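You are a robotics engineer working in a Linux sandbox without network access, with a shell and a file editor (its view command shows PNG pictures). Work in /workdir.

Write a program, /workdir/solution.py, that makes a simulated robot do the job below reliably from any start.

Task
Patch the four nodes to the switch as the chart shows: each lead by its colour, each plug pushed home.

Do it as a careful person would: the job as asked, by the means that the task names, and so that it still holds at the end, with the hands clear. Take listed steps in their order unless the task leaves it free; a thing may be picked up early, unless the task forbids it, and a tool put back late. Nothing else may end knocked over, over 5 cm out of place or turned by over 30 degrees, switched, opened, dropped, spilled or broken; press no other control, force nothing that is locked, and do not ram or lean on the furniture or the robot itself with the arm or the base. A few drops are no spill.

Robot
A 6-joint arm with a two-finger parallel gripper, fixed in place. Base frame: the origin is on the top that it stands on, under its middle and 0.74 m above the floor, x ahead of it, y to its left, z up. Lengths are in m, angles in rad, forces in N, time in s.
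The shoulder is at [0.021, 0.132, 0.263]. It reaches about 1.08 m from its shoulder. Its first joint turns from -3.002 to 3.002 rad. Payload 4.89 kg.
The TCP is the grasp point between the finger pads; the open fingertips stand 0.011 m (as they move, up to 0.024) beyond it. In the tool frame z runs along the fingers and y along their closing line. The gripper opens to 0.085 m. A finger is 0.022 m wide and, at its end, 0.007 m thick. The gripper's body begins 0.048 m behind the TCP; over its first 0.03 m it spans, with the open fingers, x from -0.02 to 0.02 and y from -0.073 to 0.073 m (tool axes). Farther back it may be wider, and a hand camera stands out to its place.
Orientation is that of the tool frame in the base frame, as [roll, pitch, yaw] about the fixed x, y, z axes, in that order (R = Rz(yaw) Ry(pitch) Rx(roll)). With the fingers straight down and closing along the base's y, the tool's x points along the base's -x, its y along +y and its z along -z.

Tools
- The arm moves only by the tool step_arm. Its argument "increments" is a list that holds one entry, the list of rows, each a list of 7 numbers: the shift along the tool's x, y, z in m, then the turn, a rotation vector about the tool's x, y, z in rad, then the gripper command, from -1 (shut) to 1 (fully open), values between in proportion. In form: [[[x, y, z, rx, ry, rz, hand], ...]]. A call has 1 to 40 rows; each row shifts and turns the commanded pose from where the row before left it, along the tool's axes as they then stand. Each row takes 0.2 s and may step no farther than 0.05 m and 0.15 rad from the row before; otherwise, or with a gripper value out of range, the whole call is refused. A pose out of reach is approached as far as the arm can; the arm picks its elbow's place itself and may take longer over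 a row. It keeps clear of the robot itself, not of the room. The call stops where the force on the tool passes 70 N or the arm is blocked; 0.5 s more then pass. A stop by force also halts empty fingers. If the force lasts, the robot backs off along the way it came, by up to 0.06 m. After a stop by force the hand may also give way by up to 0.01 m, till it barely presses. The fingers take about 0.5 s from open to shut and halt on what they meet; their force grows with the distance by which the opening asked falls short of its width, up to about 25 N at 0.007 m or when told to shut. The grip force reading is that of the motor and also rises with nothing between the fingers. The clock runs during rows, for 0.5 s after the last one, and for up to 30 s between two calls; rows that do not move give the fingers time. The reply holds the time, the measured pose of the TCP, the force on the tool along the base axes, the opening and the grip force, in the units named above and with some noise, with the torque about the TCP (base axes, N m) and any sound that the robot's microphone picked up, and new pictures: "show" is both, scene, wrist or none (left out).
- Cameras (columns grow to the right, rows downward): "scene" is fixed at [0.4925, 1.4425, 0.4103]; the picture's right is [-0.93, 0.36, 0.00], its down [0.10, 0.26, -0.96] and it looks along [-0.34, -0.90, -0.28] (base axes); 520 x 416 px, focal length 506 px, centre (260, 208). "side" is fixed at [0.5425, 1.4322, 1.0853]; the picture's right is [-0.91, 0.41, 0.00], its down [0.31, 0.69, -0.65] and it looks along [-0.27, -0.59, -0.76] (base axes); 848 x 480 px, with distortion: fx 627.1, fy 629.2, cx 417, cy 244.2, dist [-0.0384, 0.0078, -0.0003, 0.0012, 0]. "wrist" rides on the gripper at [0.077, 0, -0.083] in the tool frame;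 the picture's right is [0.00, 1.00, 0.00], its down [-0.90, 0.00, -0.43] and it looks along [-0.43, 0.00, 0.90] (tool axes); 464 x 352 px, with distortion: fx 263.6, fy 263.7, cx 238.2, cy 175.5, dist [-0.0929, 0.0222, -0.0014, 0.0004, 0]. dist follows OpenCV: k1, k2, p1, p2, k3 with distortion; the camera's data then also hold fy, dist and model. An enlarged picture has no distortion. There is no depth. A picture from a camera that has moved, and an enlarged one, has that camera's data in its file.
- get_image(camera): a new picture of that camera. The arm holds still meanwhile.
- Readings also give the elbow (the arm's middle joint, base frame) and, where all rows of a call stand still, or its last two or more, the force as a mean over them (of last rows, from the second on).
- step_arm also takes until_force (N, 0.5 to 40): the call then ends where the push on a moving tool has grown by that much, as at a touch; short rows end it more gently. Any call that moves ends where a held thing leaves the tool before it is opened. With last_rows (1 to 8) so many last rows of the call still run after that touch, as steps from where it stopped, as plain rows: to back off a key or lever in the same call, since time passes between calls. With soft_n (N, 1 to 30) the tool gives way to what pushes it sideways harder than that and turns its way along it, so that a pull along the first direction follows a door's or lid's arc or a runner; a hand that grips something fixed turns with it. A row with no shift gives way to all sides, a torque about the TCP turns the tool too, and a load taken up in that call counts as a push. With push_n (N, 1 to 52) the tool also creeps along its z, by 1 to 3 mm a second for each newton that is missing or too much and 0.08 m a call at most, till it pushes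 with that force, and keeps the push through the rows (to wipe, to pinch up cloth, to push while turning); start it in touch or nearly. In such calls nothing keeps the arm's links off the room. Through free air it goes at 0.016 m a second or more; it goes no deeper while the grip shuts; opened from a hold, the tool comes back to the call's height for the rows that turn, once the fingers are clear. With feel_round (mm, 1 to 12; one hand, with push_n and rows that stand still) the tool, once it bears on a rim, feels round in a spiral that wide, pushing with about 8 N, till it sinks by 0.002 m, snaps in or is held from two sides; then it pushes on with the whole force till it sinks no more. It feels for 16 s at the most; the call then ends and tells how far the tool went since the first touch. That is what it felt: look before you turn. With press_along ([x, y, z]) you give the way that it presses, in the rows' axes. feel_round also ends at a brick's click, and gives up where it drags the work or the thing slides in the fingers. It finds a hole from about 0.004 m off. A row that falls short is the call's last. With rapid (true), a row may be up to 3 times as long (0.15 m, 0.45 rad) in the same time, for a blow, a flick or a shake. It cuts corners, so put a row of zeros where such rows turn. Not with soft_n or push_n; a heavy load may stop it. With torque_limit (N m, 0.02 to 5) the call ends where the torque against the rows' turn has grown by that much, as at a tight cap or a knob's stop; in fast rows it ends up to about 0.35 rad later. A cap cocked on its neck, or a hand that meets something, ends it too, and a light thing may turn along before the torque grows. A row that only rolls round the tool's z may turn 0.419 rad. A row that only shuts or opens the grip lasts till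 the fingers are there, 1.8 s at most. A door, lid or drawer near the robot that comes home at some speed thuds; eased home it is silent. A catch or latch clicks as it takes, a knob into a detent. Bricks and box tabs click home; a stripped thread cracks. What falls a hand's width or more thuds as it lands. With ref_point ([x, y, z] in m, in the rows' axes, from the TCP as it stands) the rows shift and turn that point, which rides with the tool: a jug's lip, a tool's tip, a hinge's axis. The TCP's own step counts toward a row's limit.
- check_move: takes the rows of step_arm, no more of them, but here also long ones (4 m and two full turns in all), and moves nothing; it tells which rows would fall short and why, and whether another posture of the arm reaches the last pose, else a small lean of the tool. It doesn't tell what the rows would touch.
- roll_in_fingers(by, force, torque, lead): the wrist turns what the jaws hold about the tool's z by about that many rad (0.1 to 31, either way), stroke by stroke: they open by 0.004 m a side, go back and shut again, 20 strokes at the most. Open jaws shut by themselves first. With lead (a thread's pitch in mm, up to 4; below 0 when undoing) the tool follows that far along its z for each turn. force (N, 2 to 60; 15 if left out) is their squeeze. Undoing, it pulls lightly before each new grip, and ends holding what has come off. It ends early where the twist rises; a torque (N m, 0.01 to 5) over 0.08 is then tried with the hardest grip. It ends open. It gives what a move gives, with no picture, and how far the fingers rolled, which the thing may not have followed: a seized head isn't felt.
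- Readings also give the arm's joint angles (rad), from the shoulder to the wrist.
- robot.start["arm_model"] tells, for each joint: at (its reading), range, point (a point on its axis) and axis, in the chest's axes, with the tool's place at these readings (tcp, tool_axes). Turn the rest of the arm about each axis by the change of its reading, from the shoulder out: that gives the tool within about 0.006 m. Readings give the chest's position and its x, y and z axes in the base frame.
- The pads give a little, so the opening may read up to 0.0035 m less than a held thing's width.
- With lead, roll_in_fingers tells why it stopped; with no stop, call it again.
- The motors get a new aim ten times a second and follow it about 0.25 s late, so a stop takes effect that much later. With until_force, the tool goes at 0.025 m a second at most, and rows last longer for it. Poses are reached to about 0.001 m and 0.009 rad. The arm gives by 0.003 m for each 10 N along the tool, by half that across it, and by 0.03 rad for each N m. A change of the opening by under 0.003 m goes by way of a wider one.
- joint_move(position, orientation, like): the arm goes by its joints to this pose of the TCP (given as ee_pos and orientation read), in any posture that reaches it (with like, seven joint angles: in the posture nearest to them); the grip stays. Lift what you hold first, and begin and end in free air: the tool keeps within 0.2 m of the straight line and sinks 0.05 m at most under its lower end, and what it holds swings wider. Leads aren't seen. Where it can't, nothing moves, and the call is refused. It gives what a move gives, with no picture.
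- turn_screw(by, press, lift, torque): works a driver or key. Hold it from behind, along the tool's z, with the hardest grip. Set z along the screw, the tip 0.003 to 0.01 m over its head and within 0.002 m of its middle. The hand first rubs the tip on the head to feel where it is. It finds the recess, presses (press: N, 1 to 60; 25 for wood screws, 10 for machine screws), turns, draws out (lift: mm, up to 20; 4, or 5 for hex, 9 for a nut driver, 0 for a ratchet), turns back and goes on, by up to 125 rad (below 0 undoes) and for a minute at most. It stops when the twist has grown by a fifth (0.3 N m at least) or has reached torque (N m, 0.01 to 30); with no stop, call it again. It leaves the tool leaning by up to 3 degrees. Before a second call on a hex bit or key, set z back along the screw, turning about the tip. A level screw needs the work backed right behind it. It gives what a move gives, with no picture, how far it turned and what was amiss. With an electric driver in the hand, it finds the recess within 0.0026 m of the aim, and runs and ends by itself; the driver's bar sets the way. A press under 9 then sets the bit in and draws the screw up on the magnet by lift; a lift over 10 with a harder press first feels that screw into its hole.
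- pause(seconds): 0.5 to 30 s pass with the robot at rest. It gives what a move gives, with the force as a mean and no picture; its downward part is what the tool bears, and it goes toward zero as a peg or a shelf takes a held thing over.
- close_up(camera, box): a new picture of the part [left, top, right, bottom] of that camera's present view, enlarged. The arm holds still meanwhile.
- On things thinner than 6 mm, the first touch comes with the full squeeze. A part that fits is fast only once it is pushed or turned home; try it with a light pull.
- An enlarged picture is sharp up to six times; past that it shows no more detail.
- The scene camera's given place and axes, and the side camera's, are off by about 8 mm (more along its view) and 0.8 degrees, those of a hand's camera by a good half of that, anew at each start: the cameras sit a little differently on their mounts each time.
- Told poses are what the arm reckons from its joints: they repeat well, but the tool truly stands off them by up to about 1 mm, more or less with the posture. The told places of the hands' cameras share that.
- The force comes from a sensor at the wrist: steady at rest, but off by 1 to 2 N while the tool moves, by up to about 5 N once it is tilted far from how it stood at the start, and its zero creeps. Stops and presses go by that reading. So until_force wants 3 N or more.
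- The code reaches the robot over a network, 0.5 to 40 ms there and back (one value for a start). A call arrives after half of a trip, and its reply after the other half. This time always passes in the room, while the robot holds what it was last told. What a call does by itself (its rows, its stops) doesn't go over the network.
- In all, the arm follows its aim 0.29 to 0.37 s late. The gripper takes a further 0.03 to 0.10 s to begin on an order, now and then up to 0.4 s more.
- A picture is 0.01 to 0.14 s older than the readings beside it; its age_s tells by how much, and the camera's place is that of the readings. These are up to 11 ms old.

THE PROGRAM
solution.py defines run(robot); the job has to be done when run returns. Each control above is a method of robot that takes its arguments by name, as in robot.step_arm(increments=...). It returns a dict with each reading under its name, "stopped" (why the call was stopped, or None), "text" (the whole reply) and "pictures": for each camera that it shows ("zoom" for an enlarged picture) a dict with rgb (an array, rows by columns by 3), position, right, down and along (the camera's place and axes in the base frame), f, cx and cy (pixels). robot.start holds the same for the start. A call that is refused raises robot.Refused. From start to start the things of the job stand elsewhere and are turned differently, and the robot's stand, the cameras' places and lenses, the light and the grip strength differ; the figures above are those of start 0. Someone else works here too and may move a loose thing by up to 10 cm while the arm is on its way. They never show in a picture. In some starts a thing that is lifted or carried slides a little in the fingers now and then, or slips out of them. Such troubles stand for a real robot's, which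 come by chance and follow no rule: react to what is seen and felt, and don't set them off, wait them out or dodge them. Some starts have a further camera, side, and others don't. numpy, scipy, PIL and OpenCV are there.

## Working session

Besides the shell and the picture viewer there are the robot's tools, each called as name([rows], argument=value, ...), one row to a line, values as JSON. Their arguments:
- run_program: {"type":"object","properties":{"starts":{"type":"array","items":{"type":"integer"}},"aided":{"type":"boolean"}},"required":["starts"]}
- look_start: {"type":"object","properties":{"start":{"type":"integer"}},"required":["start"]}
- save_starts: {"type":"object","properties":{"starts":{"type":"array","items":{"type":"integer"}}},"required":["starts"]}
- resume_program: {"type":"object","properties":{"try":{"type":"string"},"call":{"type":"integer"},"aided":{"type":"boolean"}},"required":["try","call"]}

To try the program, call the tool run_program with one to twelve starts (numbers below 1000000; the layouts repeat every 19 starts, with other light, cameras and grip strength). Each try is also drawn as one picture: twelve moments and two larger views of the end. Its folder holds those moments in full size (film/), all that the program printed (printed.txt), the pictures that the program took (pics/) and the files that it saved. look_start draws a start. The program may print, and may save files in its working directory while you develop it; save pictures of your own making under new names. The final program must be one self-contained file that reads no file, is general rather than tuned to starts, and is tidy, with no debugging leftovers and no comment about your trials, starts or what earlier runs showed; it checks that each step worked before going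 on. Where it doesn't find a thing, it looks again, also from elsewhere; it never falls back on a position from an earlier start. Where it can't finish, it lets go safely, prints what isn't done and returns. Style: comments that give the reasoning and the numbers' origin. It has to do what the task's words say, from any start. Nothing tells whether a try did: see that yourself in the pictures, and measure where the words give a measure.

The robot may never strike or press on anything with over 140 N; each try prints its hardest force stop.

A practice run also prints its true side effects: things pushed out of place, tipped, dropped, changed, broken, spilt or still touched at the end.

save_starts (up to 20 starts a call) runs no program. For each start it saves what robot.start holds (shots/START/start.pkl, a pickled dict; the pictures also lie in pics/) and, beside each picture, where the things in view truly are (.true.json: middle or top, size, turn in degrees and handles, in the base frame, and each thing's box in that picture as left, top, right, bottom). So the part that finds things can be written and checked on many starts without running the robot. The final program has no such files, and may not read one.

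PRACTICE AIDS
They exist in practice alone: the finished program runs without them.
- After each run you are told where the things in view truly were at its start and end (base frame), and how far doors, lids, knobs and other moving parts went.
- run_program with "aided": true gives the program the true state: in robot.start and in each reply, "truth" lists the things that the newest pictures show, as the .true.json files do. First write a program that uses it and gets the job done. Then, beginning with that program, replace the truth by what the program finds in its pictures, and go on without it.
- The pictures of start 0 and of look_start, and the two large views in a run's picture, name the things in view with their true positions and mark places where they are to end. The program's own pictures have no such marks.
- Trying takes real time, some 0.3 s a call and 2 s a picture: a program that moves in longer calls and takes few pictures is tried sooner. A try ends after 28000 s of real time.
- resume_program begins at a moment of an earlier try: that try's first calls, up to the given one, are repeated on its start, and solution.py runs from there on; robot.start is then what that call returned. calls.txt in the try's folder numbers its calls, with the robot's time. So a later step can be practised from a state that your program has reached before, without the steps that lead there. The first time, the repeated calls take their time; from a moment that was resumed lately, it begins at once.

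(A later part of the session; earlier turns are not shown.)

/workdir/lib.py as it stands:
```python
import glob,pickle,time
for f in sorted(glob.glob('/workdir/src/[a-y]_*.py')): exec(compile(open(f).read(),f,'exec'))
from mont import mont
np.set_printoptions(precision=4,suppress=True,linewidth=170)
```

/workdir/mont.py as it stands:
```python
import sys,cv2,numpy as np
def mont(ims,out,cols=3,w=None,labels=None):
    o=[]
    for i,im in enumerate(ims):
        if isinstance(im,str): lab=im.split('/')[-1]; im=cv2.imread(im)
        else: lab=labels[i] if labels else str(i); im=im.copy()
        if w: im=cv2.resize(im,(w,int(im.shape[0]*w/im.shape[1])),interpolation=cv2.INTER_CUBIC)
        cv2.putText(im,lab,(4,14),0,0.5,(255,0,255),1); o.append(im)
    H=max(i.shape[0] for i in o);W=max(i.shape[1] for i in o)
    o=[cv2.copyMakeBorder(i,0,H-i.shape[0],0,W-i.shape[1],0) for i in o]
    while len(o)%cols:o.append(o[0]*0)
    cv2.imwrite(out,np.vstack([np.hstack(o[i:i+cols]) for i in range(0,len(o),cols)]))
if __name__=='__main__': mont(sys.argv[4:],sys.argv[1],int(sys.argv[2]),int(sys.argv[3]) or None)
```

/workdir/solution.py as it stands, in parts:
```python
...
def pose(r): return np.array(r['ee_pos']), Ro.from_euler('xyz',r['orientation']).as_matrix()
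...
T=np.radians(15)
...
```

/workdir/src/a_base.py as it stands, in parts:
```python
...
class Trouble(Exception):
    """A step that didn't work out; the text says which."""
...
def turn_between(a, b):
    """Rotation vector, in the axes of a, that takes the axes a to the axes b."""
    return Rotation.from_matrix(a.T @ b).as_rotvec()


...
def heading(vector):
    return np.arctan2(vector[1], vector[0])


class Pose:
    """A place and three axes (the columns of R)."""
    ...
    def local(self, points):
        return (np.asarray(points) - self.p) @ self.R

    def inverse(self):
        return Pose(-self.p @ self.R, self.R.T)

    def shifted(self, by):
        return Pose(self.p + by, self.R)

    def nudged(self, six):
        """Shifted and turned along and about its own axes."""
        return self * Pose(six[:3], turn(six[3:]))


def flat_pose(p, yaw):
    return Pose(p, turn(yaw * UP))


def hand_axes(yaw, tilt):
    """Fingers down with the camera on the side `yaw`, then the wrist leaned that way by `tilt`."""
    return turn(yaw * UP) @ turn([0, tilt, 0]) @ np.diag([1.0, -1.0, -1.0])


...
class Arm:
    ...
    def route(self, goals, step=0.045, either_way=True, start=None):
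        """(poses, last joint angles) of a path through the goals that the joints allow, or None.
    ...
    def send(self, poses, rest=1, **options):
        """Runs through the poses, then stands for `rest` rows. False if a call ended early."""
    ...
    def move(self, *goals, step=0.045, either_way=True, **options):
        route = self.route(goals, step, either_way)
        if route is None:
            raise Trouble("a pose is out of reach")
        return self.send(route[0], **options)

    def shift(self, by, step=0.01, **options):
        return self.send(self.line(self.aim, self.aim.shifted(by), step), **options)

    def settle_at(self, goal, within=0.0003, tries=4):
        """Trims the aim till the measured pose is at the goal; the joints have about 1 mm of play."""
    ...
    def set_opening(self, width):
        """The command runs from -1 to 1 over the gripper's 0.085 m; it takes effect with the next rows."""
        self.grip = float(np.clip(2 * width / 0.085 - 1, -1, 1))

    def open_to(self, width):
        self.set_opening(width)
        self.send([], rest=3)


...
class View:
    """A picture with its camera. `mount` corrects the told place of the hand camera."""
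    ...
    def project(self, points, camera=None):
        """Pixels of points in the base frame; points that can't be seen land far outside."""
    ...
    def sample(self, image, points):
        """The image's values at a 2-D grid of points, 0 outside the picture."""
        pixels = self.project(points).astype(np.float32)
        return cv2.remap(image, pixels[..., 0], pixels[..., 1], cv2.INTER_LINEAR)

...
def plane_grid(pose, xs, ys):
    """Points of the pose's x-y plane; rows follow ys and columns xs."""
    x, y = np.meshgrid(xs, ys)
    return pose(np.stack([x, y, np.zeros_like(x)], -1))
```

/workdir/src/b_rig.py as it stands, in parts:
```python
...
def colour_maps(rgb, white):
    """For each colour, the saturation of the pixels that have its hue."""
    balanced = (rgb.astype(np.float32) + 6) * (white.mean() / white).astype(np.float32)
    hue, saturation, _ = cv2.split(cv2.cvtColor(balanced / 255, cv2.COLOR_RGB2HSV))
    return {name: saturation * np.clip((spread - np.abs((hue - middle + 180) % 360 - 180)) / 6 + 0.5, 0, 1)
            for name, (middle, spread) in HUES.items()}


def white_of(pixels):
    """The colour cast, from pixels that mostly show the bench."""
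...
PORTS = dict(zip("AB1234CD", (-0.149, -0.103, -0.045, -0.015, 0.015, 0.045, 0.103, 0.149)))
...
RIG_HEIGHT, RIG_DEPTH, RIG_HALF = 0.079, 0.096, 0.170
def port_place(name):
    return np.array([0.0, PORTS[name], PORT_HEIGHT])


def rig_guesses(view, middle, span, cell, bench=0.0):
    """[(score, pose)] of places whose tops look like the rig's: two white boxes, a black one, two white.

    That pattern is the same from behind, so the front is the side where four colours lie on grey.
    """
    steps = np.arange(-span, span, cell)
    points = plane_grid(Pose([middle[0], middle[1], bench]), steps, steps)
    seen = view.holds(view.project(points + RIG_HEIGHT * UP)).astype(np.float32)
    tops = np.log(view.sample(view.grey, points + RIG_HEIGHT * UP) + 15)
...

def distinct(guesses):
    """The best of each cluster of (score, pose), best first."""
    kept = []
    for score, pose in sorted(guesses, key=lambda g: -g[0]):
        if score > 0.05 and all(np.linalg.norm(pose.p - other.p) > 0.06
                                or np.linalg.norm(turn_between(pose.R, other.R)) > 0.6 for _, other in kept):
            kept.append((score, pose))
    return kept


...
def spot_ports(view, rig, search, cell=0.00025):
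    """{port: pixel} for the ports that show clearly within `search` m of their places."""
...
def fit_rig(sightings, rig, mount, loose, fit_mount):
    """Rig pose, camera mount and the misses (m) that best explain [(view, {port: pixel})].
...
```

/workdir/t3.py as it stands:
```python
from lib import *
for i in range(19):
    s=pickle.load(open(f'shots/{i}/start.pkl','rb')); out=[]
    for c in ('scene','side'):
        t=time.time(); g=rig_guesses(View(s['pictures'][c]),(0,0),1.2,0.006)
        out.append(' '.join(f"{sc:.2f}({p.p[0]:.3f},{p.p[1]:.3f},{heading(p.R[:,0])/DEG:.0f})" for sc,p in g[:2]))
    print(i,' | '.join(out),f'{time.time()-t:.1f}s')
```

```bash
cd /workdir; python3 - <<'EOF'
s=open('src/b_rig.py').read()
a=s.index('def rig_guesses'); b=s.index('def distinct')
s=s[:a]+'''def tops_template(cell):
    """The rig from above, columns along its x and rows along its y; 1 is white and 0 black."""
    x, y = np.meshgrid(np.arange(-RIG_DEPTH, 0.0, 0.001), np.abs(np.arange(-RIG_HALF, RIG_HALF, 0.001) + 0.0005))
    shade = np.where(y < 0.067, 0.0, 0.3)
    for middle in (PORTS["C"], PORTS["D"]):
        shade[abs(y - middle) < 0.019] = 1.0
        shade[(abs(y - middle) < 0.012) & (x > -0.088) & (x < -0.038)] = 0.75  # vents
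        shade[(abs(y - middle) < 0.007) & (abs(x + 0.017) < 0.008)] = 0.65  # letter
    for middle in (PORTS["3"], PORTS["4"]):
        shade[(abs(y - middle) < 0.005) & (abs(x + 0.011) < 0.007)] = 0.45  # number
    size = round(RIG_DEPTH / cell), round(2 * RIG_HALF / cell)
    return cv2.resize(shade.astype(np.float32), size, interpolation=cv2.INTER_AREA)


def rig_guesses(view, middle, span, cell):
    """[(score, pose)] of places within `span` of `middle` whose tops look like the rig's.

    The tops look much the same from behind, so the front is the side where the four colours lie.
    """
    steps = np.arange(-span, span, cell)
    points = plane_grid(Pose(middle), steps, steps)
    floor = view.sample(view.rgb, points)
    if not floor.any():
        return []
    maps = colour_maps(view.rgb, white_of(floor[floor.min(-1) >= np.percentile(floor.min(-1)[floor.any(-1)], 70)]))
    disc = cv2.getStructuringElement(cv2.MORPH_ELLIPSE, (15, 15))
    thin = np.dstack([cv2.morphologyEx(m, cv2.MORPH_TOPHAT, disc) > 0.25 for m in maps.values()])
    thin = view.sample(thin.astype(np.float32), points)
    tops = np.log(view.sample(view.grey, points + RIG_HEIGHT * UP) + 30)
    template = tops_template(cell)

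    def fine(image):
        """Only the steps along the row: the gaps between the boxes fix the heading."""
        return cv2.Sobel(cv2.GaussianBlur(image, (0, 0), 0.7), cv2.CV_32F, 0, 1)

    n, found = len(steps), []
    for yaw in np.arange(0, 360, 3) * DEG:
        warp = cv2.getRotationMatrix2D((span / cell, span / cell), yaw / DEG, 1.0)
        turned = cv2.warpAffine(tops, warp, (n, n), borderMode=cv2.BORDER_REPLICATE)
        score = 1.0
        for image, pattern in ((turned, template), (fine(turned), fine(template))):
            score = score * np.clip(cv2.matchTemplate(image, pattern, cv2.TM_CCOEFF_NORMED), 0, 1)
        # A lead covers about 2 % of the 0.30 x 0.34 m in front of the rig; a third of that counts in full.
        front = cv2.blur(cv2.warpAffine(thin, warp, (n, n)), (round(0.30 / cell), len(template)), anchor=(0, 0))
        leads = np.minimum(front[:len(score), template.shape[1] - 1:] / 0.007, 1).mean(-1)
        score *= 0.1 + 0.9 * leads
        row, column = np.unravel_index(score.argmax(), score.shape)
        place = [steps[column] + RIG_DEPTH - cell / 2, steps[row] + RIG_HALF - cell / 2, 0]
        found.append((float(score.max()), flat_pose(flat_pose(middle, yaw)(place), yaw)))
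    return distinct(found)


'''+s[b:]
open('src/b_rig.py','w').write(s)
EOF
sed -i 's/(0,0),1.2,0.006/(0,0,0),1.15,0.005/' t3.py; python3 t3.py
```

```text
0 0.51(0.093,0.732,0) 0.43(0.002,0.733,180) | 0.65(0.083,0.742,0) 0.57(-0.008,0.743,180) 1.6s
1 0.48(0.100,0.739,3) 0.33(0.008,0.734,-177) | 0.70(0.098,0.737,0) 0.62(0.002,0.738,180) 1.5s
2 0.49(0.105,0.729,3) 0.35(0.009,0.724,-177) | 0.58(0.125,0.735,3) 0.51(0.028,0.730,-177) 1.6s
3 0.56(0.093,0.747,0) 0.45(0.002,0.748,180) | 0.65(0.103,0.742,0) 0.45(0.012,0.743,180) 1.5s
4 0.56(0.099,0.759,3) 0.39(0.002,0.754,-177) | 0.62(0.089,0.748,3) 0.52(-0.007,0.743,-177) 1.5s
5 0.43(0.728,-0.385,87) 0.27(0.723,-0.482,-93) | 0.33(0.683,-0.371,93) 0.29(0.688,-0.463,-87) 1.5s
6 0.62(0.083,0.732,0) 0.55(-0.013,0.733,180) | 0.41(0.114,0.764,3) 0.33(0.022,0.760,-177) 1.5s
7 0.35(0.113,0.707,0) 0.32(0.180,0.369,102) | 0.55(0.100,0.744,3) 0.47(0.180,0.513,63) 1.7s
8 0.46(0.061,0.727,3) 0.34(-0.036,0.722,-177) | 0.64(0.088,0.742,0) 0.57(-0.005,0.744,177) 1.8s
9 0.68(0.088,0.742,0) 0.61(-0.008,0.743,180) | 0.54(0.077,0.734,-3) 0.48(-0.013,0.738,180) 1.8s
10 0.51(0.690,-0.443,87) 0.32(0.130,-0.479,33) | 0.60(0.718,-0.422,90) 0.53(0.717,-0.518,-90) 1.8s
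11 0.61(0.094,0.748,3) 0.46(-0.002,0.743,-177) | 0.49(0.073,0.752,0) 0.26(-0.023,0.753,180) 1.8s
12 0.40(0.024,0.744,-174) 0.40(0.114,0.755,3) | 0.68(0.093,0.747,0) 0.61(-0.003,0.748,180) 1.8s
13 0.64(0.108,0.752,0) 0.57(0.012,0.749,-177) | 0.63(0.083,0.752,0) 0.59(-0.014,0.754,177) 1.7s
14 0.55(0.101,0.719,3) 0.49(0.004,0.714,-177) | 0.67(0.074,0.747,3) 0.59(-0.022,0.742,-177) 1.7s
15 0.60(0.078,0.732,0) 0.53(-0.018,0.733,180) | 0.59(0.084,0.753,3) 0.53(-0.013,0.748,-177) 1.6s
16 0.46(0.098,0.748,-3) 0.44(0.001,0.753,177) | 0.60(0.093,0.754,-3) 0.43(0.001,0.758,177) 1.6s
17 0.60(0.083,0.744,-3) 0.39(-0.007,0.743,-177) | 0.56(0.093,0.742,0) 0.50(-0.004,0.749,177) 1.8s
18 0.47(0.707,-0.345,93) 0.33(0.711,-0.437,-87) | 0.57(0.693,-0.357,90) 0.46(0.692,-0.458,-90) 1.7s
```

```bash
cd /workdir; python3 - <<'EOF'
s=open('src/b_rig.py').read()
s=s.replace('''    The tops look much the same from behind, so the front is the side where the four colours lie.
''','''    The tops look much the same from behind, so the front is the side with four colours on a plain bench.
''')
s=s.replace('''    template = tops_template(cell)

    def fine''','''    shade = np.log(floor.astype(np.float32).max(-1) + 30)
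    busy = (cv2.morphologyEx(shade, cv2.MORPH_GRADIENT, np.ones((3, 3))) > 0.5) | (shade < np.log(30 + 60))
    template = tops_template(cell)

    def fine''')
s=s.replace('''        front = cv2.blur(cv2.warpAffine(thin, warp, (n, n)), (round(0.30 / cell), len(template)), anchor=(0, 0))
        leads = np.minimum(front[:len(score), template.shape[1] - 1:] / 0.007, 1).mean(-1)
        score *= 0.1 + 0.9 * leads
''','''        leads, clutter = [
            cv2.blur(cv2.warpAffine(layer, warp, (n, n)), (round(length / cell), len(template)), anchor=(0, 0))
            [:len(score), template.shape[1] - 1:] for layer, length in ((thin, 0.30), (busy.astype(np.float32), 0.2))]
        score *= (0.1 + 0.9 * np.minimum(leads / 0.007, 1).mean(-1)) * (1 - 0.9 * clutter)
''')
open('src/b_rig.py','w').write(s)
EOF
python3 t3.py | cut -c1-125
```

```text
0 0.37(0.093,0.732,0) 0.26(0.002,0.733,180) | 0.58(0.083,0.742,0) 0.38(-0.008,0.743,180) 2.0s
1 0.41(0.100,0.739,3) 0.20(-0.028,0.093,54) | 0.65(0.098,0.737,0) 0.37(0.002,0.738,180) 1.9s
2 0.38(0.105,0.729,3) 0.30(-0.051,-0.716,72) | 0.50(0.125,0.735,3) 0.29(0.028,0.730,-177) 1.8s
3 0.44(0.098,0.747,0) 0.26(0.031,0.278,-57) | 0.60(0.103,0.742,0) 0.30(0.012,0.743,180) 2.0s
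4 0.51(0.099,0.759,3) 0.27(-0.048,0.088,42) | 0.57(0.089,0.748,3) 0.35(-0.007,0.743,-177) 1.9s
5 0.39(0.728,-0.385,87) 0.22(0.497,-0.274,-9) | 0.23(0.684,-0.378,87) 0.20(0.783,-0.012,-84) 1.7s
6 0.61(0.083,0.732,0) 0.40(-0.013,0.733,180) | 0.31(0.114,0.764,3) 0.20(0.017,0.768,177) 1.6s
7 0.30(0.113,0.707,0) 0.28(0.177,0.355,111) | 0.45(0.100,0.744,3) 0.37(0.185,0.515,60) 1.6s
8 0.35(0.061,0.727,3) 0.25(0.099,-0.374,66) | 0.63(0.088,0.742,0) 0.35(-0.005,0.744,177) 1.7s
9 0.60(0.088,0.742,0) 0.38(-0.008,0.743,180) | 0.49(0.083,0.737,0) 0.29(-0.012,0.733,-177) 1.7s
10 0.43(0.690,-0.443,87) 0.23(0.126,-0.482,33) | 0.57(0.718,-0.422,90) 0.34(0.717,-0.518,-90) 1.8s
11 0.50(0.094,0.748,3) 0.25(-0.002,0.743,-177) | 0.43(0.073,0.752,0) 0.20(0.232,0.952,-90) 1.8s
12 0.32(0.114,0.755,3) 0.25(0.024,0.744,-174) | 0.64(0.093,0.747,0) 0.42(-0.003,0.748,180) 1.6s
13 0.59(0.108,0.752,0) 0.37(0.012,0.753,180) | 0.60(0.083,0.752,0) 0.42(-0.014,0.754,177) 1.5s
14 0.53(0.101,0.719,3) 0.29(0.009,0.714,-177) | 0.62(0.074,0.747,3) 0.38(-0.022,0.742,-177) 1.7s
15 0.53(0.078,0.732,0) 0.30(-0.018,0.733,180) | 0.56(0.084,0.753,3) 0.38(-0.013,0.748,-177) 1.6s
16 0.40(0.098,0.748,-3) 0.25(0.001,0.753,177) | 0.58(0.098,0.753,-3) 0.30(0.001,0.758,177) 1.6s
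17 0.46(0.083,0.744,-3) 0.22(0.460,0.622,-177) | 0.52(0.093,0.742,0) 0.36(-0.004,0.749,177) 1.7s
18 0.43(0.707,-0.345,93) 0.21(0.711,-0.437,-87) | 0.52(0.693,-0.357,90) 0.30(0.692,-0.458,-90) 1.8s
```

```bash
cd /workdir; cat > src/e_job.py <<'EOF'


# ---------------------------------------------------------------- the job

TILT = 15 * DEG  # leaning back this much keeps the finger links off the rig's top edge
TIP, FINGER_HALF = 0.024, 0.011
# The tool in the plug's frame: 3 mm behind the boot's middle, so that the fingers stop short of
# the rig's face, and with the fingers' low corner 0.8 mm above the bench.
HOLD = Pose([0.003, 0, 0] - 0.0215 * hand_axes(0, TILT)[:, 2], hand_axes(0, TILT))


class Job:
    def __init__(self, robot):
        self.robot, self.arm = robot, Arm(robot)
        self.mount, self.calibrated = np.zeros(6), False
        self.rig = None

    def look(self, camera="wrist"):
        picture = self.robot.get_image(camera=camera)["pictures"][camera]
        return View(picture, self.mount if camera == "wrist" else np.zeros(6))

    def zoom(self, view, points, margin=12):
        """An enlarged picture of the part of the hand camera's present view that holds these points."""
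        pixels = view.project(points).reshape(-1, 2)
        middle = (pixels.min(0) + pixels.max(0)) / 2
        half = view.size / 2 * np.clip(np.max((np.ptp(pixels, axis=0) + 2 * margin) / view.size), 1 / 6, 1)
        middle = np.clip(middle, half, view.size - half)
        box = [int(round(v)) for v in (*(middle - half), *(middle + half))]
        return View(self.robot.close_up(camera="wrist", box=box)["pictures"]["zoom"], self.mount)

    def station(self, x, y, z, yaw=0.0, tilt=0.0):
        """A tool pose given in the rig's frame."""
        return self.rig * Pose([x, y, z], hand_axes(yaw, tilt))

    def travel(self, goal, height=0.10):
        """Up, across at `height` over the bench or more, and down; big turns are made high up."""
        at = self.arm.aim
        if np.linalg.norm(turn_between(at.R, goal.R)) > 1.3:
            height = max(height, 0.15)
        level = self.rig.p[2] + height
        ways = [pose.shifted(UP * (level - pose.p[2])) for pose in (at, goal) if pose.p[2] < level - 0.005]
        if not self.arm.move(*ways, goal):
            raise Trouble("the arm was stopped on its way")

    # ------------------------------------------------------------ finding the rig

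    def find_rig(self):
        views = [self.look(name) for name in self.robot.start["pictures"] if name != "wrist"]
        guesses = [g for view in views for g in rig_guesses(view, (0, 0, 0), 1.15, 0.005)[:4]]
        agreed = [(sum(s for s, other in guesses if np.linalg.norm(other.p - pose.p) < 0.08
                       and other.R[:, 0] @ pose.R[:, 0] > 0.9) + 0.01 * score, pose) for score, pose in guesses]
        for _, guess in distinct(agreed)[:3]:
            if self.try_rig(guess):
                return
        raise Trouble("the switch wasn't found")

    def try_rig(self, guess):
        self.rig = guess
        self.arm.set_opening(0.085)
        self.travel(self.station(0.06, 0, 0.33), height=0.33)
        guesses = rig_guesses(self.look(), guess.p, 0.35, 0.0025)
        print("top", [(round(s, 2), p.p, heading(p.R[:, 0])) for s, p in guesses[:2]])
        if not guesses or guesses[0][0] < 0.25:
            return False
        self.rig = guesses[0][1]
        stations = [(0.12, 0, 0.19, 0, 0.8), (0.09, -0.05, 0.11, -0.6, 0.6), (0.09, 0.02, 0.11, 0.5, 0.6),
                    (0.09, 0, 0.08, 0, 0.9), (0.06, -0.06, 0.09, 0, TILT), (0.06, 0.06, 0.09, 0, TILT)]
        views, rough = [], self.rig
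        for station in stations:
            goal = self.station(*station)
            if self.arm.route([goal]) is None:
                continue
            self.arm.move(goal, rest=2)
            views.append(self.look())
            sightings = [(view, spot_ports(view, self.rig, 0.012 if len(views) == 1 else 0.005)) for view in views]
            if len(sightings[0][1]) < 5:
                return False
            self.rig, self.mount, misses = fit_rig(sightings, rough, self.mount, (0.02, 0.02, 0.003, 0.1), True)
            for view in views:
                view.camera = view.told.nudged(self.mount)
            print("cal", [len(s) for _, s in sightings], self.rig.p, heading(self.rig.R[:, 0]), self.mount, np.median(misses), misses.max())
        return np.median(misses) < 0.0006

    def track_rig(self, view):
        spots = spot_ports(view, self.rig, 0.008)
        if len(spots) < 2:
            return False
        rig, _, misses = fit_rig([(view, spots)], self.rig, self.mount, (0.004, 0.004, 0.0005, 0.02), False)
        print("track", list(spots), self.rig.local(rig.p), heading(rig.R[:, 0]), misses.max())
        self.rig = rig
        return True
EOF
cat > devx.py <<'EOF'


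np.set_printoptions(precision=4,suppress=True,linewidth=200)
def truth_plugs(job,col):
    out={}
    for c in ('wrist','scene','side'):
        for t in job.robot.get_image(camera=c)['truth']:
            if t['name']==col+' patch plug': out[tuple(t['centre'])]=t
        if len(out)>=2: break
    L=sorted(out.values(),key=lambda t:job.rig.local(t['centre'])[1])
    print(col,[(t['centre'],t['yaw'],t['tilt']) for t in L])
    return [flat_pose(t['centre'],(t['yaw']-90)*DEG) for t in L]
def xpick(job,plug):
    arm=job.arm; plug.p[2]=0.006; g=plug*HOLD
    arm.set_opening(.026); job.travel(g.shifted(UP*.04))
    arm.move(g,step=.01); print(' down',(arm.pose.p-g.p)*1000,arm.force)
    job.look()
    arm.open_to(0); held=plug.inverse()*arm.pose
    arm.shift(UP*.04,step=.015); print(' lift',arm.opening,arm.force)
    return Pose([HOLD.p[0],0,held.p[2]],HOLD.R)
def xput(job,port,hold,off=(0,0,0)):
    arm=job.arm
    at=lambda d:job.rig*Pose(port_place(port)+[0.024+d,0,0]+off)*hold
    arm.move(at(.015),step=.015,either_way=False,rest=2); job.track_rig(job.look())
    arm.move(at(.003)); arm.settle_at(at(.003)); f0=arm.force; out=job.rig.R[:,0]
    def st(): return job.rig.R.T@(arm.pose.p-at(0).p)*1000, job.rig.R.T@(arm.force-f0)
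    print(' front',*st())
    arm.shift(-out*.006,step=.003,rest=2); print(' in',*st())
    if st()[0][0]>-1.2:
        arm.send([],rest=2,push_n=8,feel_round=3,press_along=list(arm.aim.R.T@-out)); print(' feel',*st(),arm.reading['text'].split('\n')[-1],'snap' in arm.reading['text'])
    for i in range(14):
        arm.shift(-out*(.003 if i<2 else .0015),rest=2); snap='snap' in arm.reading['text']; print(' in',*st(),snap)
        if snap or st()[1][0]>17: break
    arm.move(arm.pose); 
    for i in range(3):
        arm.shift(out*.001,rest=2); print(' pull',*st())
        if st()[1][0]<-3: break
    arm.open_to(.020); arm.shift(UP*.04+out*.008)
def over(job):
    job.arm.set_opening(.085); job.travel(job.station(0.08,0,0.2)); job.look()
EOF
cat > ex.py <<'EOF'
def run(robot):
    job=Job(robot); job.find_rig()
    for col,ports,first in (('green','B1',1),('yellow','4C',0),('blue','2D',0),('red','A3',1)):
        over(job); L=truth_plugs(job,col)
        xput(job,ports[first],xpick(job,L[first]))
        over(job); L=truth_plugs(job,col)
        xput(job,ports[1-first],xpick(job,min(L,key=lambda p:p.p[2])))
    over(job)
EOF
cat src/[a-y]_*.py devx.py ex.py > solution.py
```

```text
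(no output)
```

run_program(starts=[7], aided=true)

```text
start 7: the program crashed; ended at 61 s after 40 calls; force stops 0; side effects: none; picture: runs/008_start7/film.png
truly, at the start (base frame, m): red patch lead middle [0.283, 0.798, 0.003]; red patch plug middle [0.193, 0.77, 0.006], turned 94.0 degrees; red patch plug middle [0.19, 0.813, 0.006], turned 94.0 degrees; green patch lead middle [0.3, 0.613, 0.003]; green patch plug middle [0.212, 0.582, 0.006], turned 96.0 degrees; green patch plug middle [0.207, 0.625, 0.006], turned 96.0 degrees; yellow patch lead middle [0.257, 0.871, 0.003]; yellow patch plug middle [0.165, 0.855, 0.006], turned 87.0 degrees; yellow patch plug middle [0.168, 0.898, 0.006], turned 87.0 degrees; blue patch lead middle [0.271, 0.687, 0.003]; blue patch plug middle [0.177, 0.684, 0.006], turned 78.0 degrees; blue patch plug middle [0.186, 0.727, 0.006], turned 78.0 degrees; patch rig middle [0.038, 0.74, 0.04], turned 90.0 degrees; orange t-shirt middle [0.127, 0.393, 0.03], its own corners (two of the hem, then the upper outer ends) [[0.162, 0.382, 0.002], [0.152, 0.324, 0.002], [0.171, 0.361, 0.023], [0.092, 0.393, 0.002]], the middle of its top edge [0.093, 0.329, 0.002], 21% lying open; patch chart middle [-0.098, 0.76, 0.13], turned 91.0 degrees; yellow node module middle [0.178, 0.955, 0.031], turned 90.0 degrees
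truly, at the end (base frame, m): red patch lead middle [0.283, 0.798, 0.003]; red patch plug middle [0.193, 0.77, 0.006], turned 94.0 degrees; red patch plug middle [0.19, 0.813, 0.006], turned 94.0 degrees; green patch lead middle [0.212, 0.686, 0.018]; green patch plug middle [0.196, 0.58, 0.006], turned 152.0 degrees; green patch plug middle [0.099, 0.695, 0.042], turned 90.0 degrees; yellow patch lead middle [0.257, 0.871, 0.003]; yellow patch plug middle [0.165, 0.855, 0.006], turned 87.0 degrees; yellow patch plug middle [0.168, 0.898, 0.006], turned 87.0 degrees; blue patch lead middle [0.271, 0.687, 0.003]; blue patch plug middle [0.177, 0.684, 0.006], turned 78.0 degrees; blue patch plug middle [0.186, 0.727, 0.006], turned 78.0 degrees; patch rig middle [0.038, 0.74, 0.04], turned 90.0 degrees; yellow node module middle [0.178, 0.955, 0.031], turned 90.0 degrees; patch chart middle [-0.098, 0.76, 0.13], turned 91.0 degrees; green node module middle [0.083, 0.955, 0.031], turned 90.0 degrees
 5.2761328111177285e-05 0.00012727857693944024
cal [8, 6] [0.0889 0.741  0.0009] -0.00820612564170254 [ 0.0012 -0.0013  0.0021  0.0015  0.0044  0.012 ] 6.09164551032263e-05 0.00012574106315850917
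cal [8, 6, 6] [0.0886 0.7405 0.0005] -0.0025286738614553627 [ 0.0009 -0.0019  0.0025  0.      0.0084  0.0098] 7.371676561685642e-05 0.00013922789610380475
cal [8, 6, 6, 8] [0.0886 0.7404 0.0005] 0.0006706238863448927 [ 0.0002 -0.002   0.0026 -0.0002  0.0116  0.0086] 6.439027036218002e-05 0.00014921340630629792
cal [8, 6, 6, 8, 3] [0.0885 0.7403 0.0002] 0.0019680531039106583 [-0.0001 -0.0023  0.0027 -0.0004  0.0132  0.0082] 8.606101136530967e-05 0.00019456857844553187
cal [8, 6, 6, 8, 3, 4] [0.0887 0.7404 0.0007] -0.0006524636269076179 [ 0.0003 -0.0018  0.0024 -0.      0.0112  0.0093] 9.366443275931566e-05 0.0004455275503549149
green [([0.212, 0.582, 0.006], 96.0, 90), ([0.207, 0.625, 0.006], 96.0, 90)]
 down [ 0.1823  0.2048 -0.2674] [-0.1  0.5  0.8]
 lift 0.0144 [0.3 0.4 0. ]
track ['A', '4'] [-0.0006  0.0003 -0.0004] 0.003268397024293602 3.532992604460597e-05
 front [2.9154 0.0763 0.1941] [0. 0. 0.]
 in [-1.0852 -0.1106 -0.1059] [ 3.3849 -1.5711  0.06  ]
 feel [-10.8868  -0.5786  -0.1059] [ 6.8753 -1.4525  0.15  ] stopped in row 2: it sank and bears again, or is held from two sides; the commanded pose is now the measured one False
 in [-11.0868  -0.5779   0.0941] [ 8.1272 -0.8666 -0.32  ] False
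 in [-13.3874  -0.7704   0.3941] [10.0774 -0.8129 -0.89  ] True
 pull [-13.2874  -0.7708   0.2941] [-1.8846 -1.4038  0.67  ]
 pull [-13.2878  -0.8708   0.1941] [-5.3686  0.4375  0.47  ]
green [([0.196, 0.58, 0.006], 152.0, 90), ([0.099, 0.695, 0.042], 90.0, 89)]
Traceback (most recent call last):
  File "solution.py", line 542, in run
    xput(job,ports[1-first],xpick(job,min(L,key=lambda p:p.p[2])))
                            ~~~~~^^^^^^^^^^^^^^^^^^^^^^^^^^^^^^^^
  File "solution.py", line 510, in xpick
    arm.set_opening(.026); job.travel(g.shifted(UP*.04))
                           ~~~~~~~~~~^^^^^^^^^^^^^^^^^^^
  File "solution.py", line 446, in travel
    if not self.arm.move(*ways, goal):
           ~~~~~~~~~~~~~^^^^^^^^^^^^^
  File "solution.py", line 174, in move
    raise Trouble("a pose is out of reach")
<run_path>.Trouble: a pose is out of reach
```

```bash
cd /workdir; sed -i 's/^            print("cal".*$//; s/^        print("top".*$//' src/e_job.py; python3 - <<'EOF'
s=open('devx.py').read()
s=s.replace("plug.p[2]=0.006; g=plug*HOLD","plug.p[2]=0.006\n    for k in range(30):\n        g=plug*HOLD\n        if arm.route([g,job.station(.05,0,.06,0,TILT)],either_way=False): break\n        plug=plug.nudged([0,0,0,0,0,-.03])\n    print(' clipped',k)")
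s=s.replace("print(' front',*st())","pass").replace("print(' in',*st(),snap)\n        if snap or st()[1][0]>17: break","peak=max(st()[1][0],0 if i==0 else peak)\n        if snap or st()[1][0]>17: break\n    print(' end',*st(),snap,peak,i)")
s=s.replace("; print(' pull',*st())","").replace("    arm.open_to(.020)","    print(' pull',*st()); arm.open_to(.020)").replace(",arm.reading['text'].split('\\n')[-1],",",arm.reading['text'].split('\\n')[-1][:60],")
s=s.replace("job.travel(job.station(0.08,0,0.2)); job.look()","job.travel(job.station(0.08,0,0.2)); cv2.imwrite(f'over{len(N):02d}.png',job.look().rgb[:,:,::-1]); N.append(0)\nN=[]")
s=s.replace("    job.look()\n    arm.open_to(0)","    cv2.imwrite(f'over{len(N):02d}.png',job.look().rgb[:,:,::-1]); N.append(0)\n    arm.open_to(0)")
open('devx.py','w').write(s)
EOF
cat src/[a-y]_*.py devx.py ex.py > solution.py
```

```text
(no output)
```

run_program(starts=[7], aided=true)

```text
start 7: the program ran to its end; ended at 362 s after 271 calls; force stops 0; side effects: none; picture: runs/009_start7/film.png
truly, at the start (base frame, m): red patch lead middle [0.283, 0.798, 0.003]; red patch plug middle [0.193, 0.77, 0.006], turned 94.0 degrees; red patch plug middle [0.19, 0.813, 0.006], turned 94.0 degrees; green patch lead middle [0.3, 0.613, 0.003]; green patch plug middle [0.212, 0.582, 0.006], turned 96.0 degrees; green patch plug middle [0.207, 0.625, 0.006], turned 96.0 degrees; yellow patch lead middle [0.257, 0.871, 0.003]; yellow patch plug middle [0.165, 0.855, 0.006], turned 87.0 degrees; yellow patch plug middle [0.168, 0.898, 0.006], turned 87.0 degrees; blue patch lead middle [0.271, 0.687, 0.003]; blue patch plug middle [0.177, 0.684, 0.006], turned 78.0 degrees; blue patch plug middle [0.186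, 0.727, 0.006], turned 78.0 degrees; patch rig middle [0.038, 0.74, 0.04], turned 90.0 degrees; orange t-shirt middle [0.127, 0.393, 0.03], its own corners (two of the hem, then the upper outer ends) [[0.162, 0.382, 0.002], [0.152, 0.324, 0.002], [0.171, 0.361, 0.023], [0.092, 0.393, 0.002]], the middle of its top edge [0.093, 0.329, 0.002], 21% lying open; patch chart middle [-0.098, 0.76, 0.13], turned 91.0 degrees; yellow node module middle [0.178, 0.955, 0.031], turned 90.0 degrees
truly, at the end (base frame, m): red patch lead middle [0.278, 0.822, 0.003]; red patch plug middle [0.186, 0.813, 0.006], turned 86.0 degrees; red patch plug middle [0.187, 0.832, 0.006], turned 93.0 degrees; green patch lead middle [0.164, 0.732, 0.024]; green patch plug middle [0.092, 0.678, 0.042], turned 98.0 degrees; green patch plug middle [0.087, 0.734, 0.042], turned 93.0 degrees; yellow patch lead middle [0.15, 0.897, 0.01]; yellow patch plug middle [0.094, 0.813, 0.006], turned 136.0 degrees; yellow patch plug middle [0.068, 0.882, 0.042], turned 97.0 degrees; blue patch lead middle [0.189, 0.753, 0.016]; blue patch plug middle [0.13, 0.794, 0.014], turned 29.0 degrees; blue patch plug middle [0.097, 0.758, 0.007], turned 102.0 degrees; patch rig middle [0.019, 0.773, 0.04], turned 97.0 degrees; yellow node module middle [0.177, 0.958, 0.031], turned 88.0 degrees; patch chart middle [-0.098, 0.76, 0.13], turned 91.0 degrees; green node module middle [0.082, 0.961, 0.031], turned 88.0 degrees
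0.9612 -4.52  ] True 10.14084013309268 5
 pull [-12.4317  -0.3784  -1.1438] [-4.6615 -1.6056  3.65  ]
yellow [([0.165, 0.855, 0.006], 87.0, 90), ([0.168, 0.898, 0.006], 87.0, 90)]
 clipped 0
 down [ 0.0471  0.4482 -0.4674] [-0.7  0.6  2.9]
 lift 0.0144 [-0.4  0.2  0. ]
 in [-2.4913 -0.4878 -0.7438] [ 2.9294 -0.6028 -1.06  ]
 end [-11.6911  -0.179   -0.5438] [ 9.8485 -1.5493 -2.66  ] True 10.939093426469796 5
 pull [-11.4909   0.0208  -0.8438] [-5.2518 -1.915   4.67  ]
yellow [([0.1, 0.785, 0.042], 90.0, 90), ([0.159, 0.894, 0.006], 46.0, 90)]
 clipped 0
 down [ 0.2391  0.8495 -0.7674] [-0.4 -1.4  3.8]
 lift 0.0144 [-0.1  0.  -0.1]
track ['2', '3'] [-0.0003 -0.001  -0.0001] 0.00033634962363799726 8.149844791201837e-05
 in [-1.3341 -0.2337 -0.55  ] [ 2.3903  0.8292 -0.55  ]
 end [-12.9339   0.2702  -0.55  ] [ 9.5703  0.9468 -1.92  ] True 12.570766166098672 6
 pull [-12.7338   0.5701  -0.85  ] [-4.5914 -4.0985  4.57  ]
blue [([0.177, 0.684, 0.006], 78.0, 90), ([0.186, 0.727, 0.006], 78.0, 90)]
 clipped 0
 down [ 0.5225  0.7807 -0.6674] [-0.5 -1.4  5.6]
 lift 0.0144 [ 0.   0.1 -0.8]
 in [-0.7737 -0.0339 -0.55  ] [ 6.0997 -0.7621 -0.05  ]
 feel [ 4.2261 -0.7356  0.75  ] [-8.9499  0.293   0.    ] chest axes: [[1.0, 0.0, 0.0], [0.0, 1.0, 0.0], [0.0, 0.0, 1. False
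 end [-15.5742  -1.5289   0.45  ] [-0.3808 -2.4899 -1.57  ] False 3.6997912539448 13
 pull [-13.2741  -1.3297   0.15  ] [-7.0704 -1.0776 -0.77  ]
blue [([0.1, 0.723, 0.006], 83.0, 90), ([0.104, 0.758, 0.006], 89.0, 90)]
 clipped 0
 down [-2.9008  0.2438  0.3326] [-1.9  1.3  2.8]
 lift 0.0149 [ 0.4  0.2 -0.3]
 in [-2.5184  0.2667 -0.05  ] [3.3204 1.0789 0.14  ]
 end [-20.9185   0.0729  -0.15  ] [12.5991 -2.6942  0.07  ] False 13.830298568858058 13
 pull [-18.8184   0.2722  -1.25  ] [ 1.1198 -0.5404  1.41  ]
red [([0.187, 0.813, 0.006], 84.0, 90), ([0.19, 0.828, 0.006], 93.0, 90)]
 clipped 0
 down [1.1471 0.3518 9.8326] [ 2.5 -4.6 23.7]
 lift 0.0029 [ 0.2  0.1 -0.1]
 in [-2.6635  0.1667 -0.35  ] [-0.29    0.0801  0.01  ]
 end [-27.1635   0.275   -0.15  ] [0.5601 0.1598 0.02  ] False 0.5600537842620683 13
 pull [-26.0632   1.1746  -0.95  ] [ 0.07 -0.01  0.23]
red [([0.187, 0.81, 0.006], 83.0, 90), ([0.187, 0.827, 0.006], 92.0, 90)]
 clipped 0
 down [0.5992 4.1438 9.5326] [ 2.4  5.1 20.2]
 lift 0.0 [0.  0.8 0.8]
 in [-2.7189 -0.3332  0.45  ] [ 0.28   -0.0301 -0.06  ]
 end [-26.2189  -0.3253  -0.25  ] [ 0.3099 -0.3501  0.27  ] False 0.6100268734644079 13
 pull [-22.8189  -0.3265  -0.25  ] [-0.04 -0.08  0.06]
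```

```bash
cd /workdir/runs/009_start7; cut -c1-200 printed.txt | grep -v "clipped 0" | head -70;  python3 /workdir/mont.py /workdir/v/m.png 5 400 over*.png
```

```text
green [([0.212, 0.582, 0.006], 96.0, 90), ([0.207, 0.625, 0.006], 96.0, 90)]
 down [ 0.1823  0.4048 -0.3674] [-0.3  0.3  0.9]
 lift 0.0149 [0.3 0.3 0.1]
track ['A', '4'] [-0.0006  0.0004 -0.0003] 0.0034431552270069313 2.682207083663404e-05
 in [-2.441  -0.2738 -0.4019] [ 3.6592 -0.2426 -2.44  ]
 end [-11.6417  -0.4421  -0.5019] [10.5719 -2.3564 -3.93  ] True 13.149523683845516 5
 pull [-11.7413  -0.3418  -0.6019] [-4.0375 -2.1761  1.24  ]
green [([0.196, 0.58, 0.006], 152.0, 90), ([0.101, 0.695, 0.042], 90.0, 90)]
 clipped 4
 down [-0.1972  0.1736 -0.1674] [0.3 0.3 0.7]
 lift 0.0149 [0.2 0.3 0.1]
track ['2', '3'] [-0.0002 -0.      0.    ] 0.0009491013954946101 1.7977820338147073e-05
 in [-2.5321 -0.7878 -0.9438] [ 4.2108  0.886  -2.5   ]
 end [-12.6318  -0.4782  -0.8438] [ 9.2509  0.9612 -4.52  ] True 10.14084013309268 5
 pull [-12.4317  -0.3784  -1.1438] [-4.6615 -1.6056  3.65  ]
yellow [([0.165, 0.855, 0.006], 87.0, 90), ([0.168, 0.898, 0.006], 87.0, 90)]
 down [ 0.0471  0.4482 -0.4674] [-0.7  0.6  2.9]
 lift 0.0144 [-0.4  0.2  0. ]
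 in [-2.4913 -0.4878 -0.7438] [ 2.9294 -0.6028 -1.06  ]
 end [-11.6911  -0.179   -0.5438] [ 9.8485 -1.5493 -2.66  ] True 10.939093426469796 5
 pull [-11.4909   0.0208  -0.8438] [-5.2518 -1.915   4.67  ]
yellow [([0.1, 0.785, 0.042], 90.0, 90), ([0.159, 0.894, 0.006], 46.0, 90)]
 down [ 0.2391  0.8495 -0.7674] [-0.4 -1.4  3.8]
 lift 0.0144 [-0.1  0.  -0.1]
track ['2', '3'] [-0.0003 -0.001  -0.0001] 0.00033634962363799726 8.149844791201837e-05
 in [-1.3341 -0.2337 -0.55  ] [ 2.3903  0.8292 -0.55  ]
 end [-12.9339   0.2702  -0.55  ] [ 9.5703  0.9468 -1.92  ] True 12.570766166098672 6
 pull [-12.7338   0.5701  -0.85  ] [-4.5914 -4.0985  4.57  ]
blue [([0.177, 0.684, 0.006], 78.0, 90), ([0.186, 0.727, 0.006], 78.0, 90)]
 down [ 0.5225  0.7807 -0.6674] [-0.5 -1.4  5.6]
 lift 0.0144 [ 0.   0.1 -0.8]
 in [-0.7737 -0.0339 -0.55  ] [ 6.0997 -0.7621 -0.05  ]
 feel [ 4.2261 -0.7356  0.75  ] [-8.9499  0.293   0.    ] chest axes: [[1.0, 0.0, 0.0], [0.0, 1.0, 0.0], [0.0, 0.0, 1. False
 end [-15.5742  -1.5289   0.45  ] [-0.3808 -2.4899 -1.57  ] False 3.6997912539448 13
 pull [-13.2741  -1.3297   0.15  ] [-7.0704 -1.0776 -0.77  ]
blue [([0.1, 0.723, 0.006], 83.0, 90), ([0.104, 0.758, 0.006], 89.0, 90)]
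 down [-2.9008  0.2438  0.3326] [-1.9  1.3  2.8]
 lift 0.0149 [ 0.4  0.2 -0.3]
 in [-2.5184  0.2667 -0.05  ] [3.3204 1.0789 0.14  ]
 end [-20.9185   0.0729  -0.15  ] [12.5991 -2.6942  0.07  ] False 13.830298568858058 13
 pull [-18.8184   0.2722  -1.25  ] [ 1.1198 -0.5404  1.41  ]
red [([0.187, 0.813, 0.006], 84.0, 90), ([0.19, 0.828, 0.006], 93.0, 90)]
 down [1.1471 0.3518 9.8326] [ 2.5 -4.6 23.7]
 lift 0.0029 [ 0.2  0.1 -0.1]
 in [-2.6635  0.1667 -0.35  ] [-0.29    0.0801  0.01  ]
 end [-27.1635   0.275   -0.15  ] [0.5601 0.1598 0.02  ] False 0.5600537842620683 13
 pull [-26.0632   1.1746  -0.95  ] [ 0.07 -0.01  0.23]
red [([0.187, 0.81, 0.006], 83.0, 90), ([0.187, 0.827, 0.006], 92.0, 90)]
 down [0.5992 4.1438 9.5326] [ 2.4  5.1 20.2]
 lift 0.0 [0.  0.8 0.8]
 in [-2.7189 -0.3332  0.45  ] [ 0.28   -0.0301 -0.06  ]
 end [-26.2189  -0.3253  -0.25  ] [ 0.3099 -0.3501  0.27  ] False 0.6100268734644079 13
 pull [-22.8189  -0.3265  -0.25  ] [-0.04 -0.08  0.06]
```

View /workdir/v/m.png

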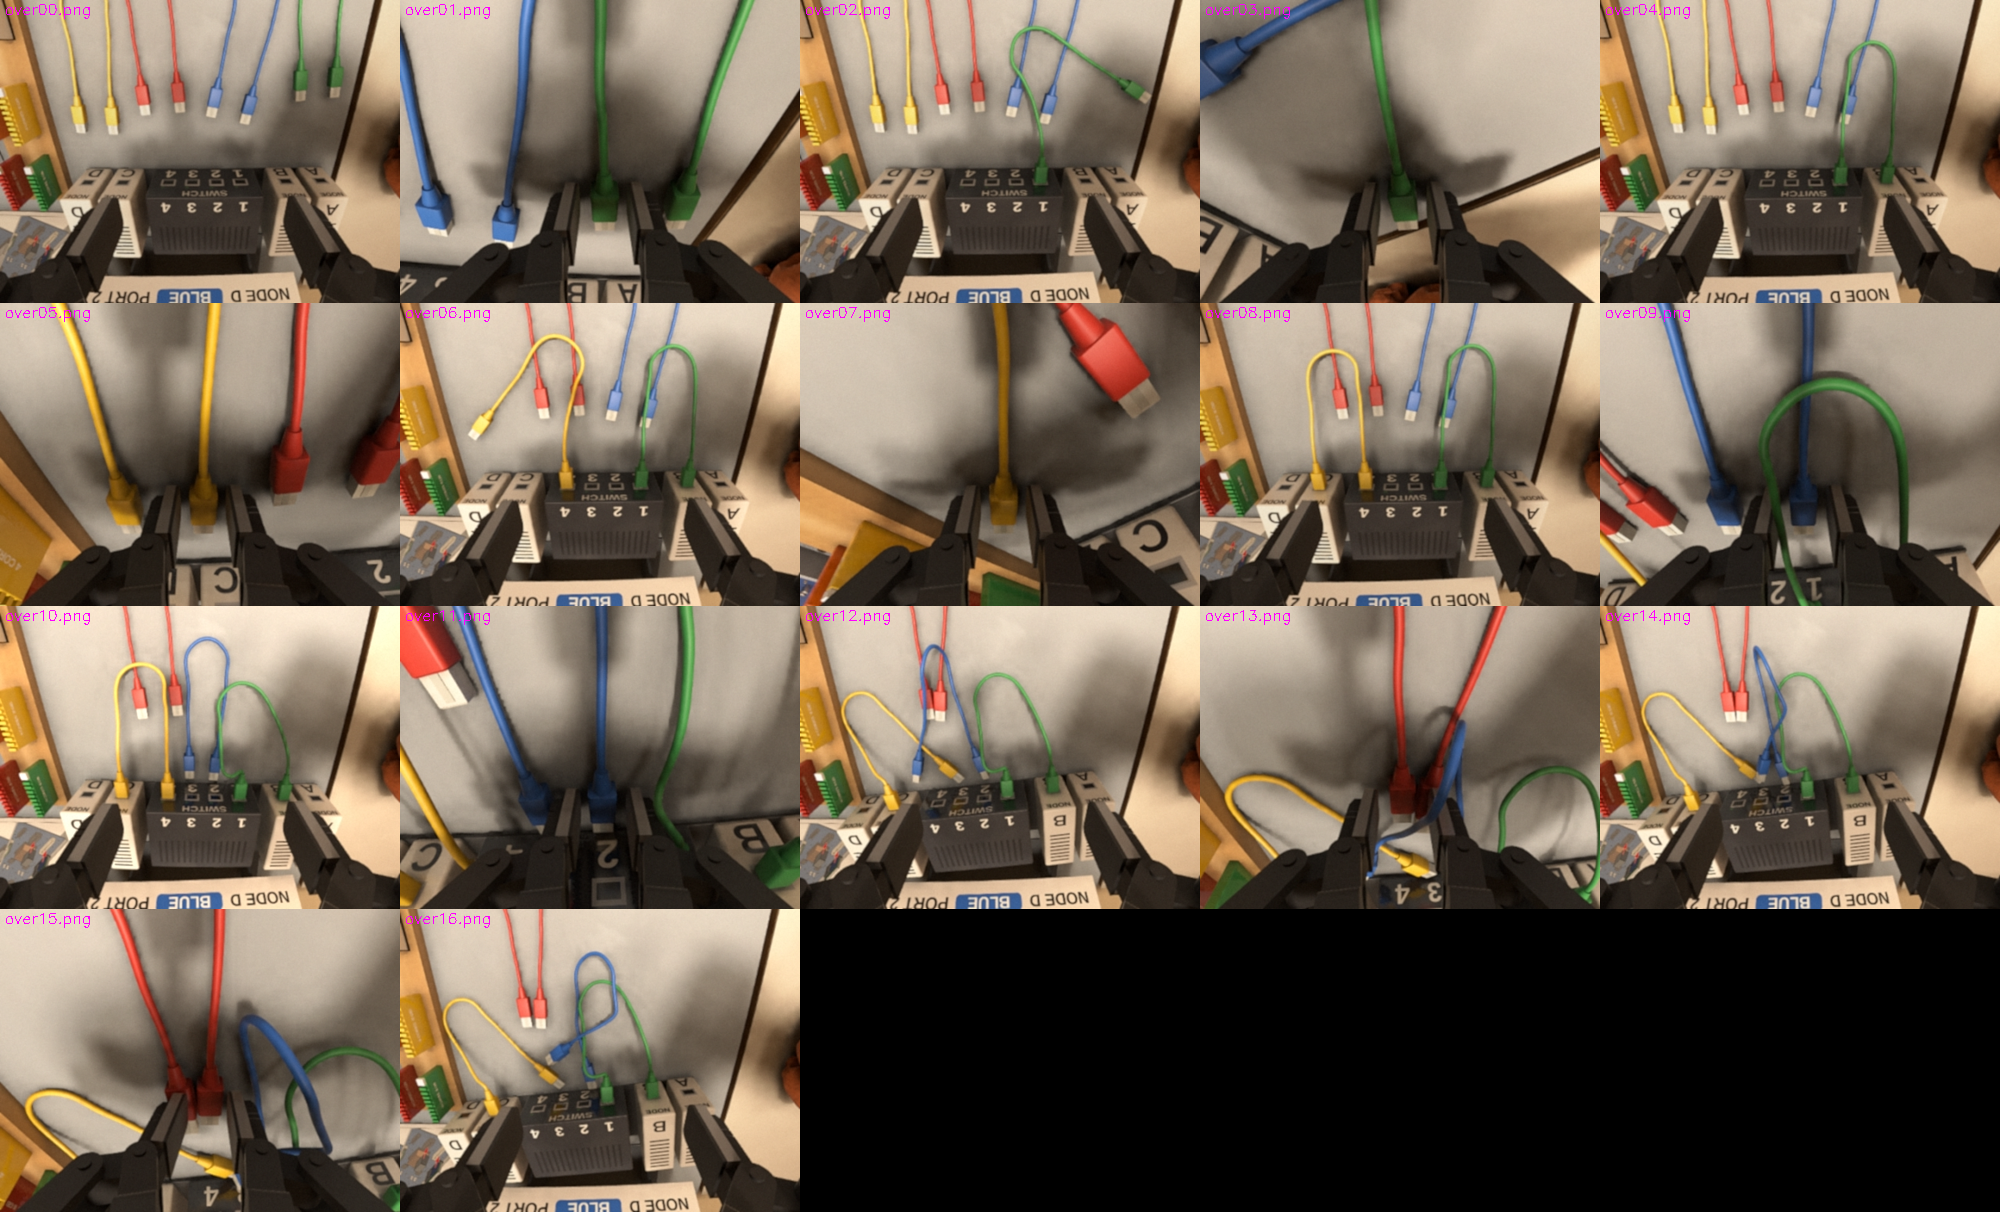

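```bash
cd /workdir/runs/009_start7; ls pics | grep png | tr '\n' ' '; ls film; grep -n get_image calls.txt | tr '\n' ' '
```

```text
000_scene.png 000_side.png 000_wrist.png 001_scene.png 002_side.png 005_wrist.png 007_wrist.png 010_wrist.png 012_wrist.png 015_wrist.png 017_wrist.png 019_wrist.png 022_wrist.png 023_wrist.png 026_wrist.png 031_wrist.png 054_wrist.png 055_wrist.png 058_wrist.png 064_wrist.png 087_wrist.png 088_wrist.png 092_wrist.png 097_wrist.png 121_wrist.png 122_wrist.png 125_wrist.png 130_wrist.png 154_wrist.png 155_wrist.png 159_wrist.png 163_wrist.png 194_wrist.png 195_wrist.png 198_wrist.png 203_wrist.png 233_wrist.png 234_wrist.png 237_wrist.png 242_wrist.png 272_wrist.png 273_wrist.png 276_wrist.png 281_wrist.png 310_wrist.png 00_0s.png
01_21s.png
02_37s.png
03_59s.png
04_81s.png
05_103s.png
06_122s.png
07_152s.png
08_199s.png
09_249s.png
10_293s.png
11_362s.png
1:1 0.1 s get_image 2:2 0.1 s get_image 4:4 10.0 s get_image 6:6 13.4 s get_image 8:8 15.8 s get_image 10:10 18.6 s get_image 12:12 21.0 s get_image 14:14 23.2 s get_image 16:16 25.1 s get_image 18:18 26.9 s get_image 19:19 27.0 s get_image 22:22 30.6 s get_image 26:26 36.3 s get_image 44:44 59.2 s get_image 45:45 59.3 s get_image 48:48 63.9 s get_image 52:52 70.6 s get_image 71:71 94.5 s get_image 72:72 94.5 s get_image 75:75 98.2 s get_image 79:79 103.5 s get_image 99:99 128.4 s get_image 100:100 128.5 s get_image 103:103 132.9 s get_image 107:107 139.4 s get_image 128:128 166.1 s get_image 129:129 166.1 s get_image 132:132 169.7 s get_image 136:136 175.0 s get_image 163:163 225.9 s get_image 164:164 225.9 s get_image 167:167 229.3 s get_image 171:171 235.8 s get_image 199:199 271.3 s get_image 200:200 271.3 s get_image 203:203 274.9 s get_image 207:207 280.4 s get_image 235:235 315.5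 s get_image 236:236 315.5 s get_image 239:239 318.9 s get_image 243:243 326.1 s get_image 271:271 361.6 s get_image 
```

```bash
cd /workdir/runs/009_start7; python3 /workdir/mont.py /workdir/v/m.png 2 600 pics/159_wrist.png pics/163_wrist.png
```

```text
(no output)
```

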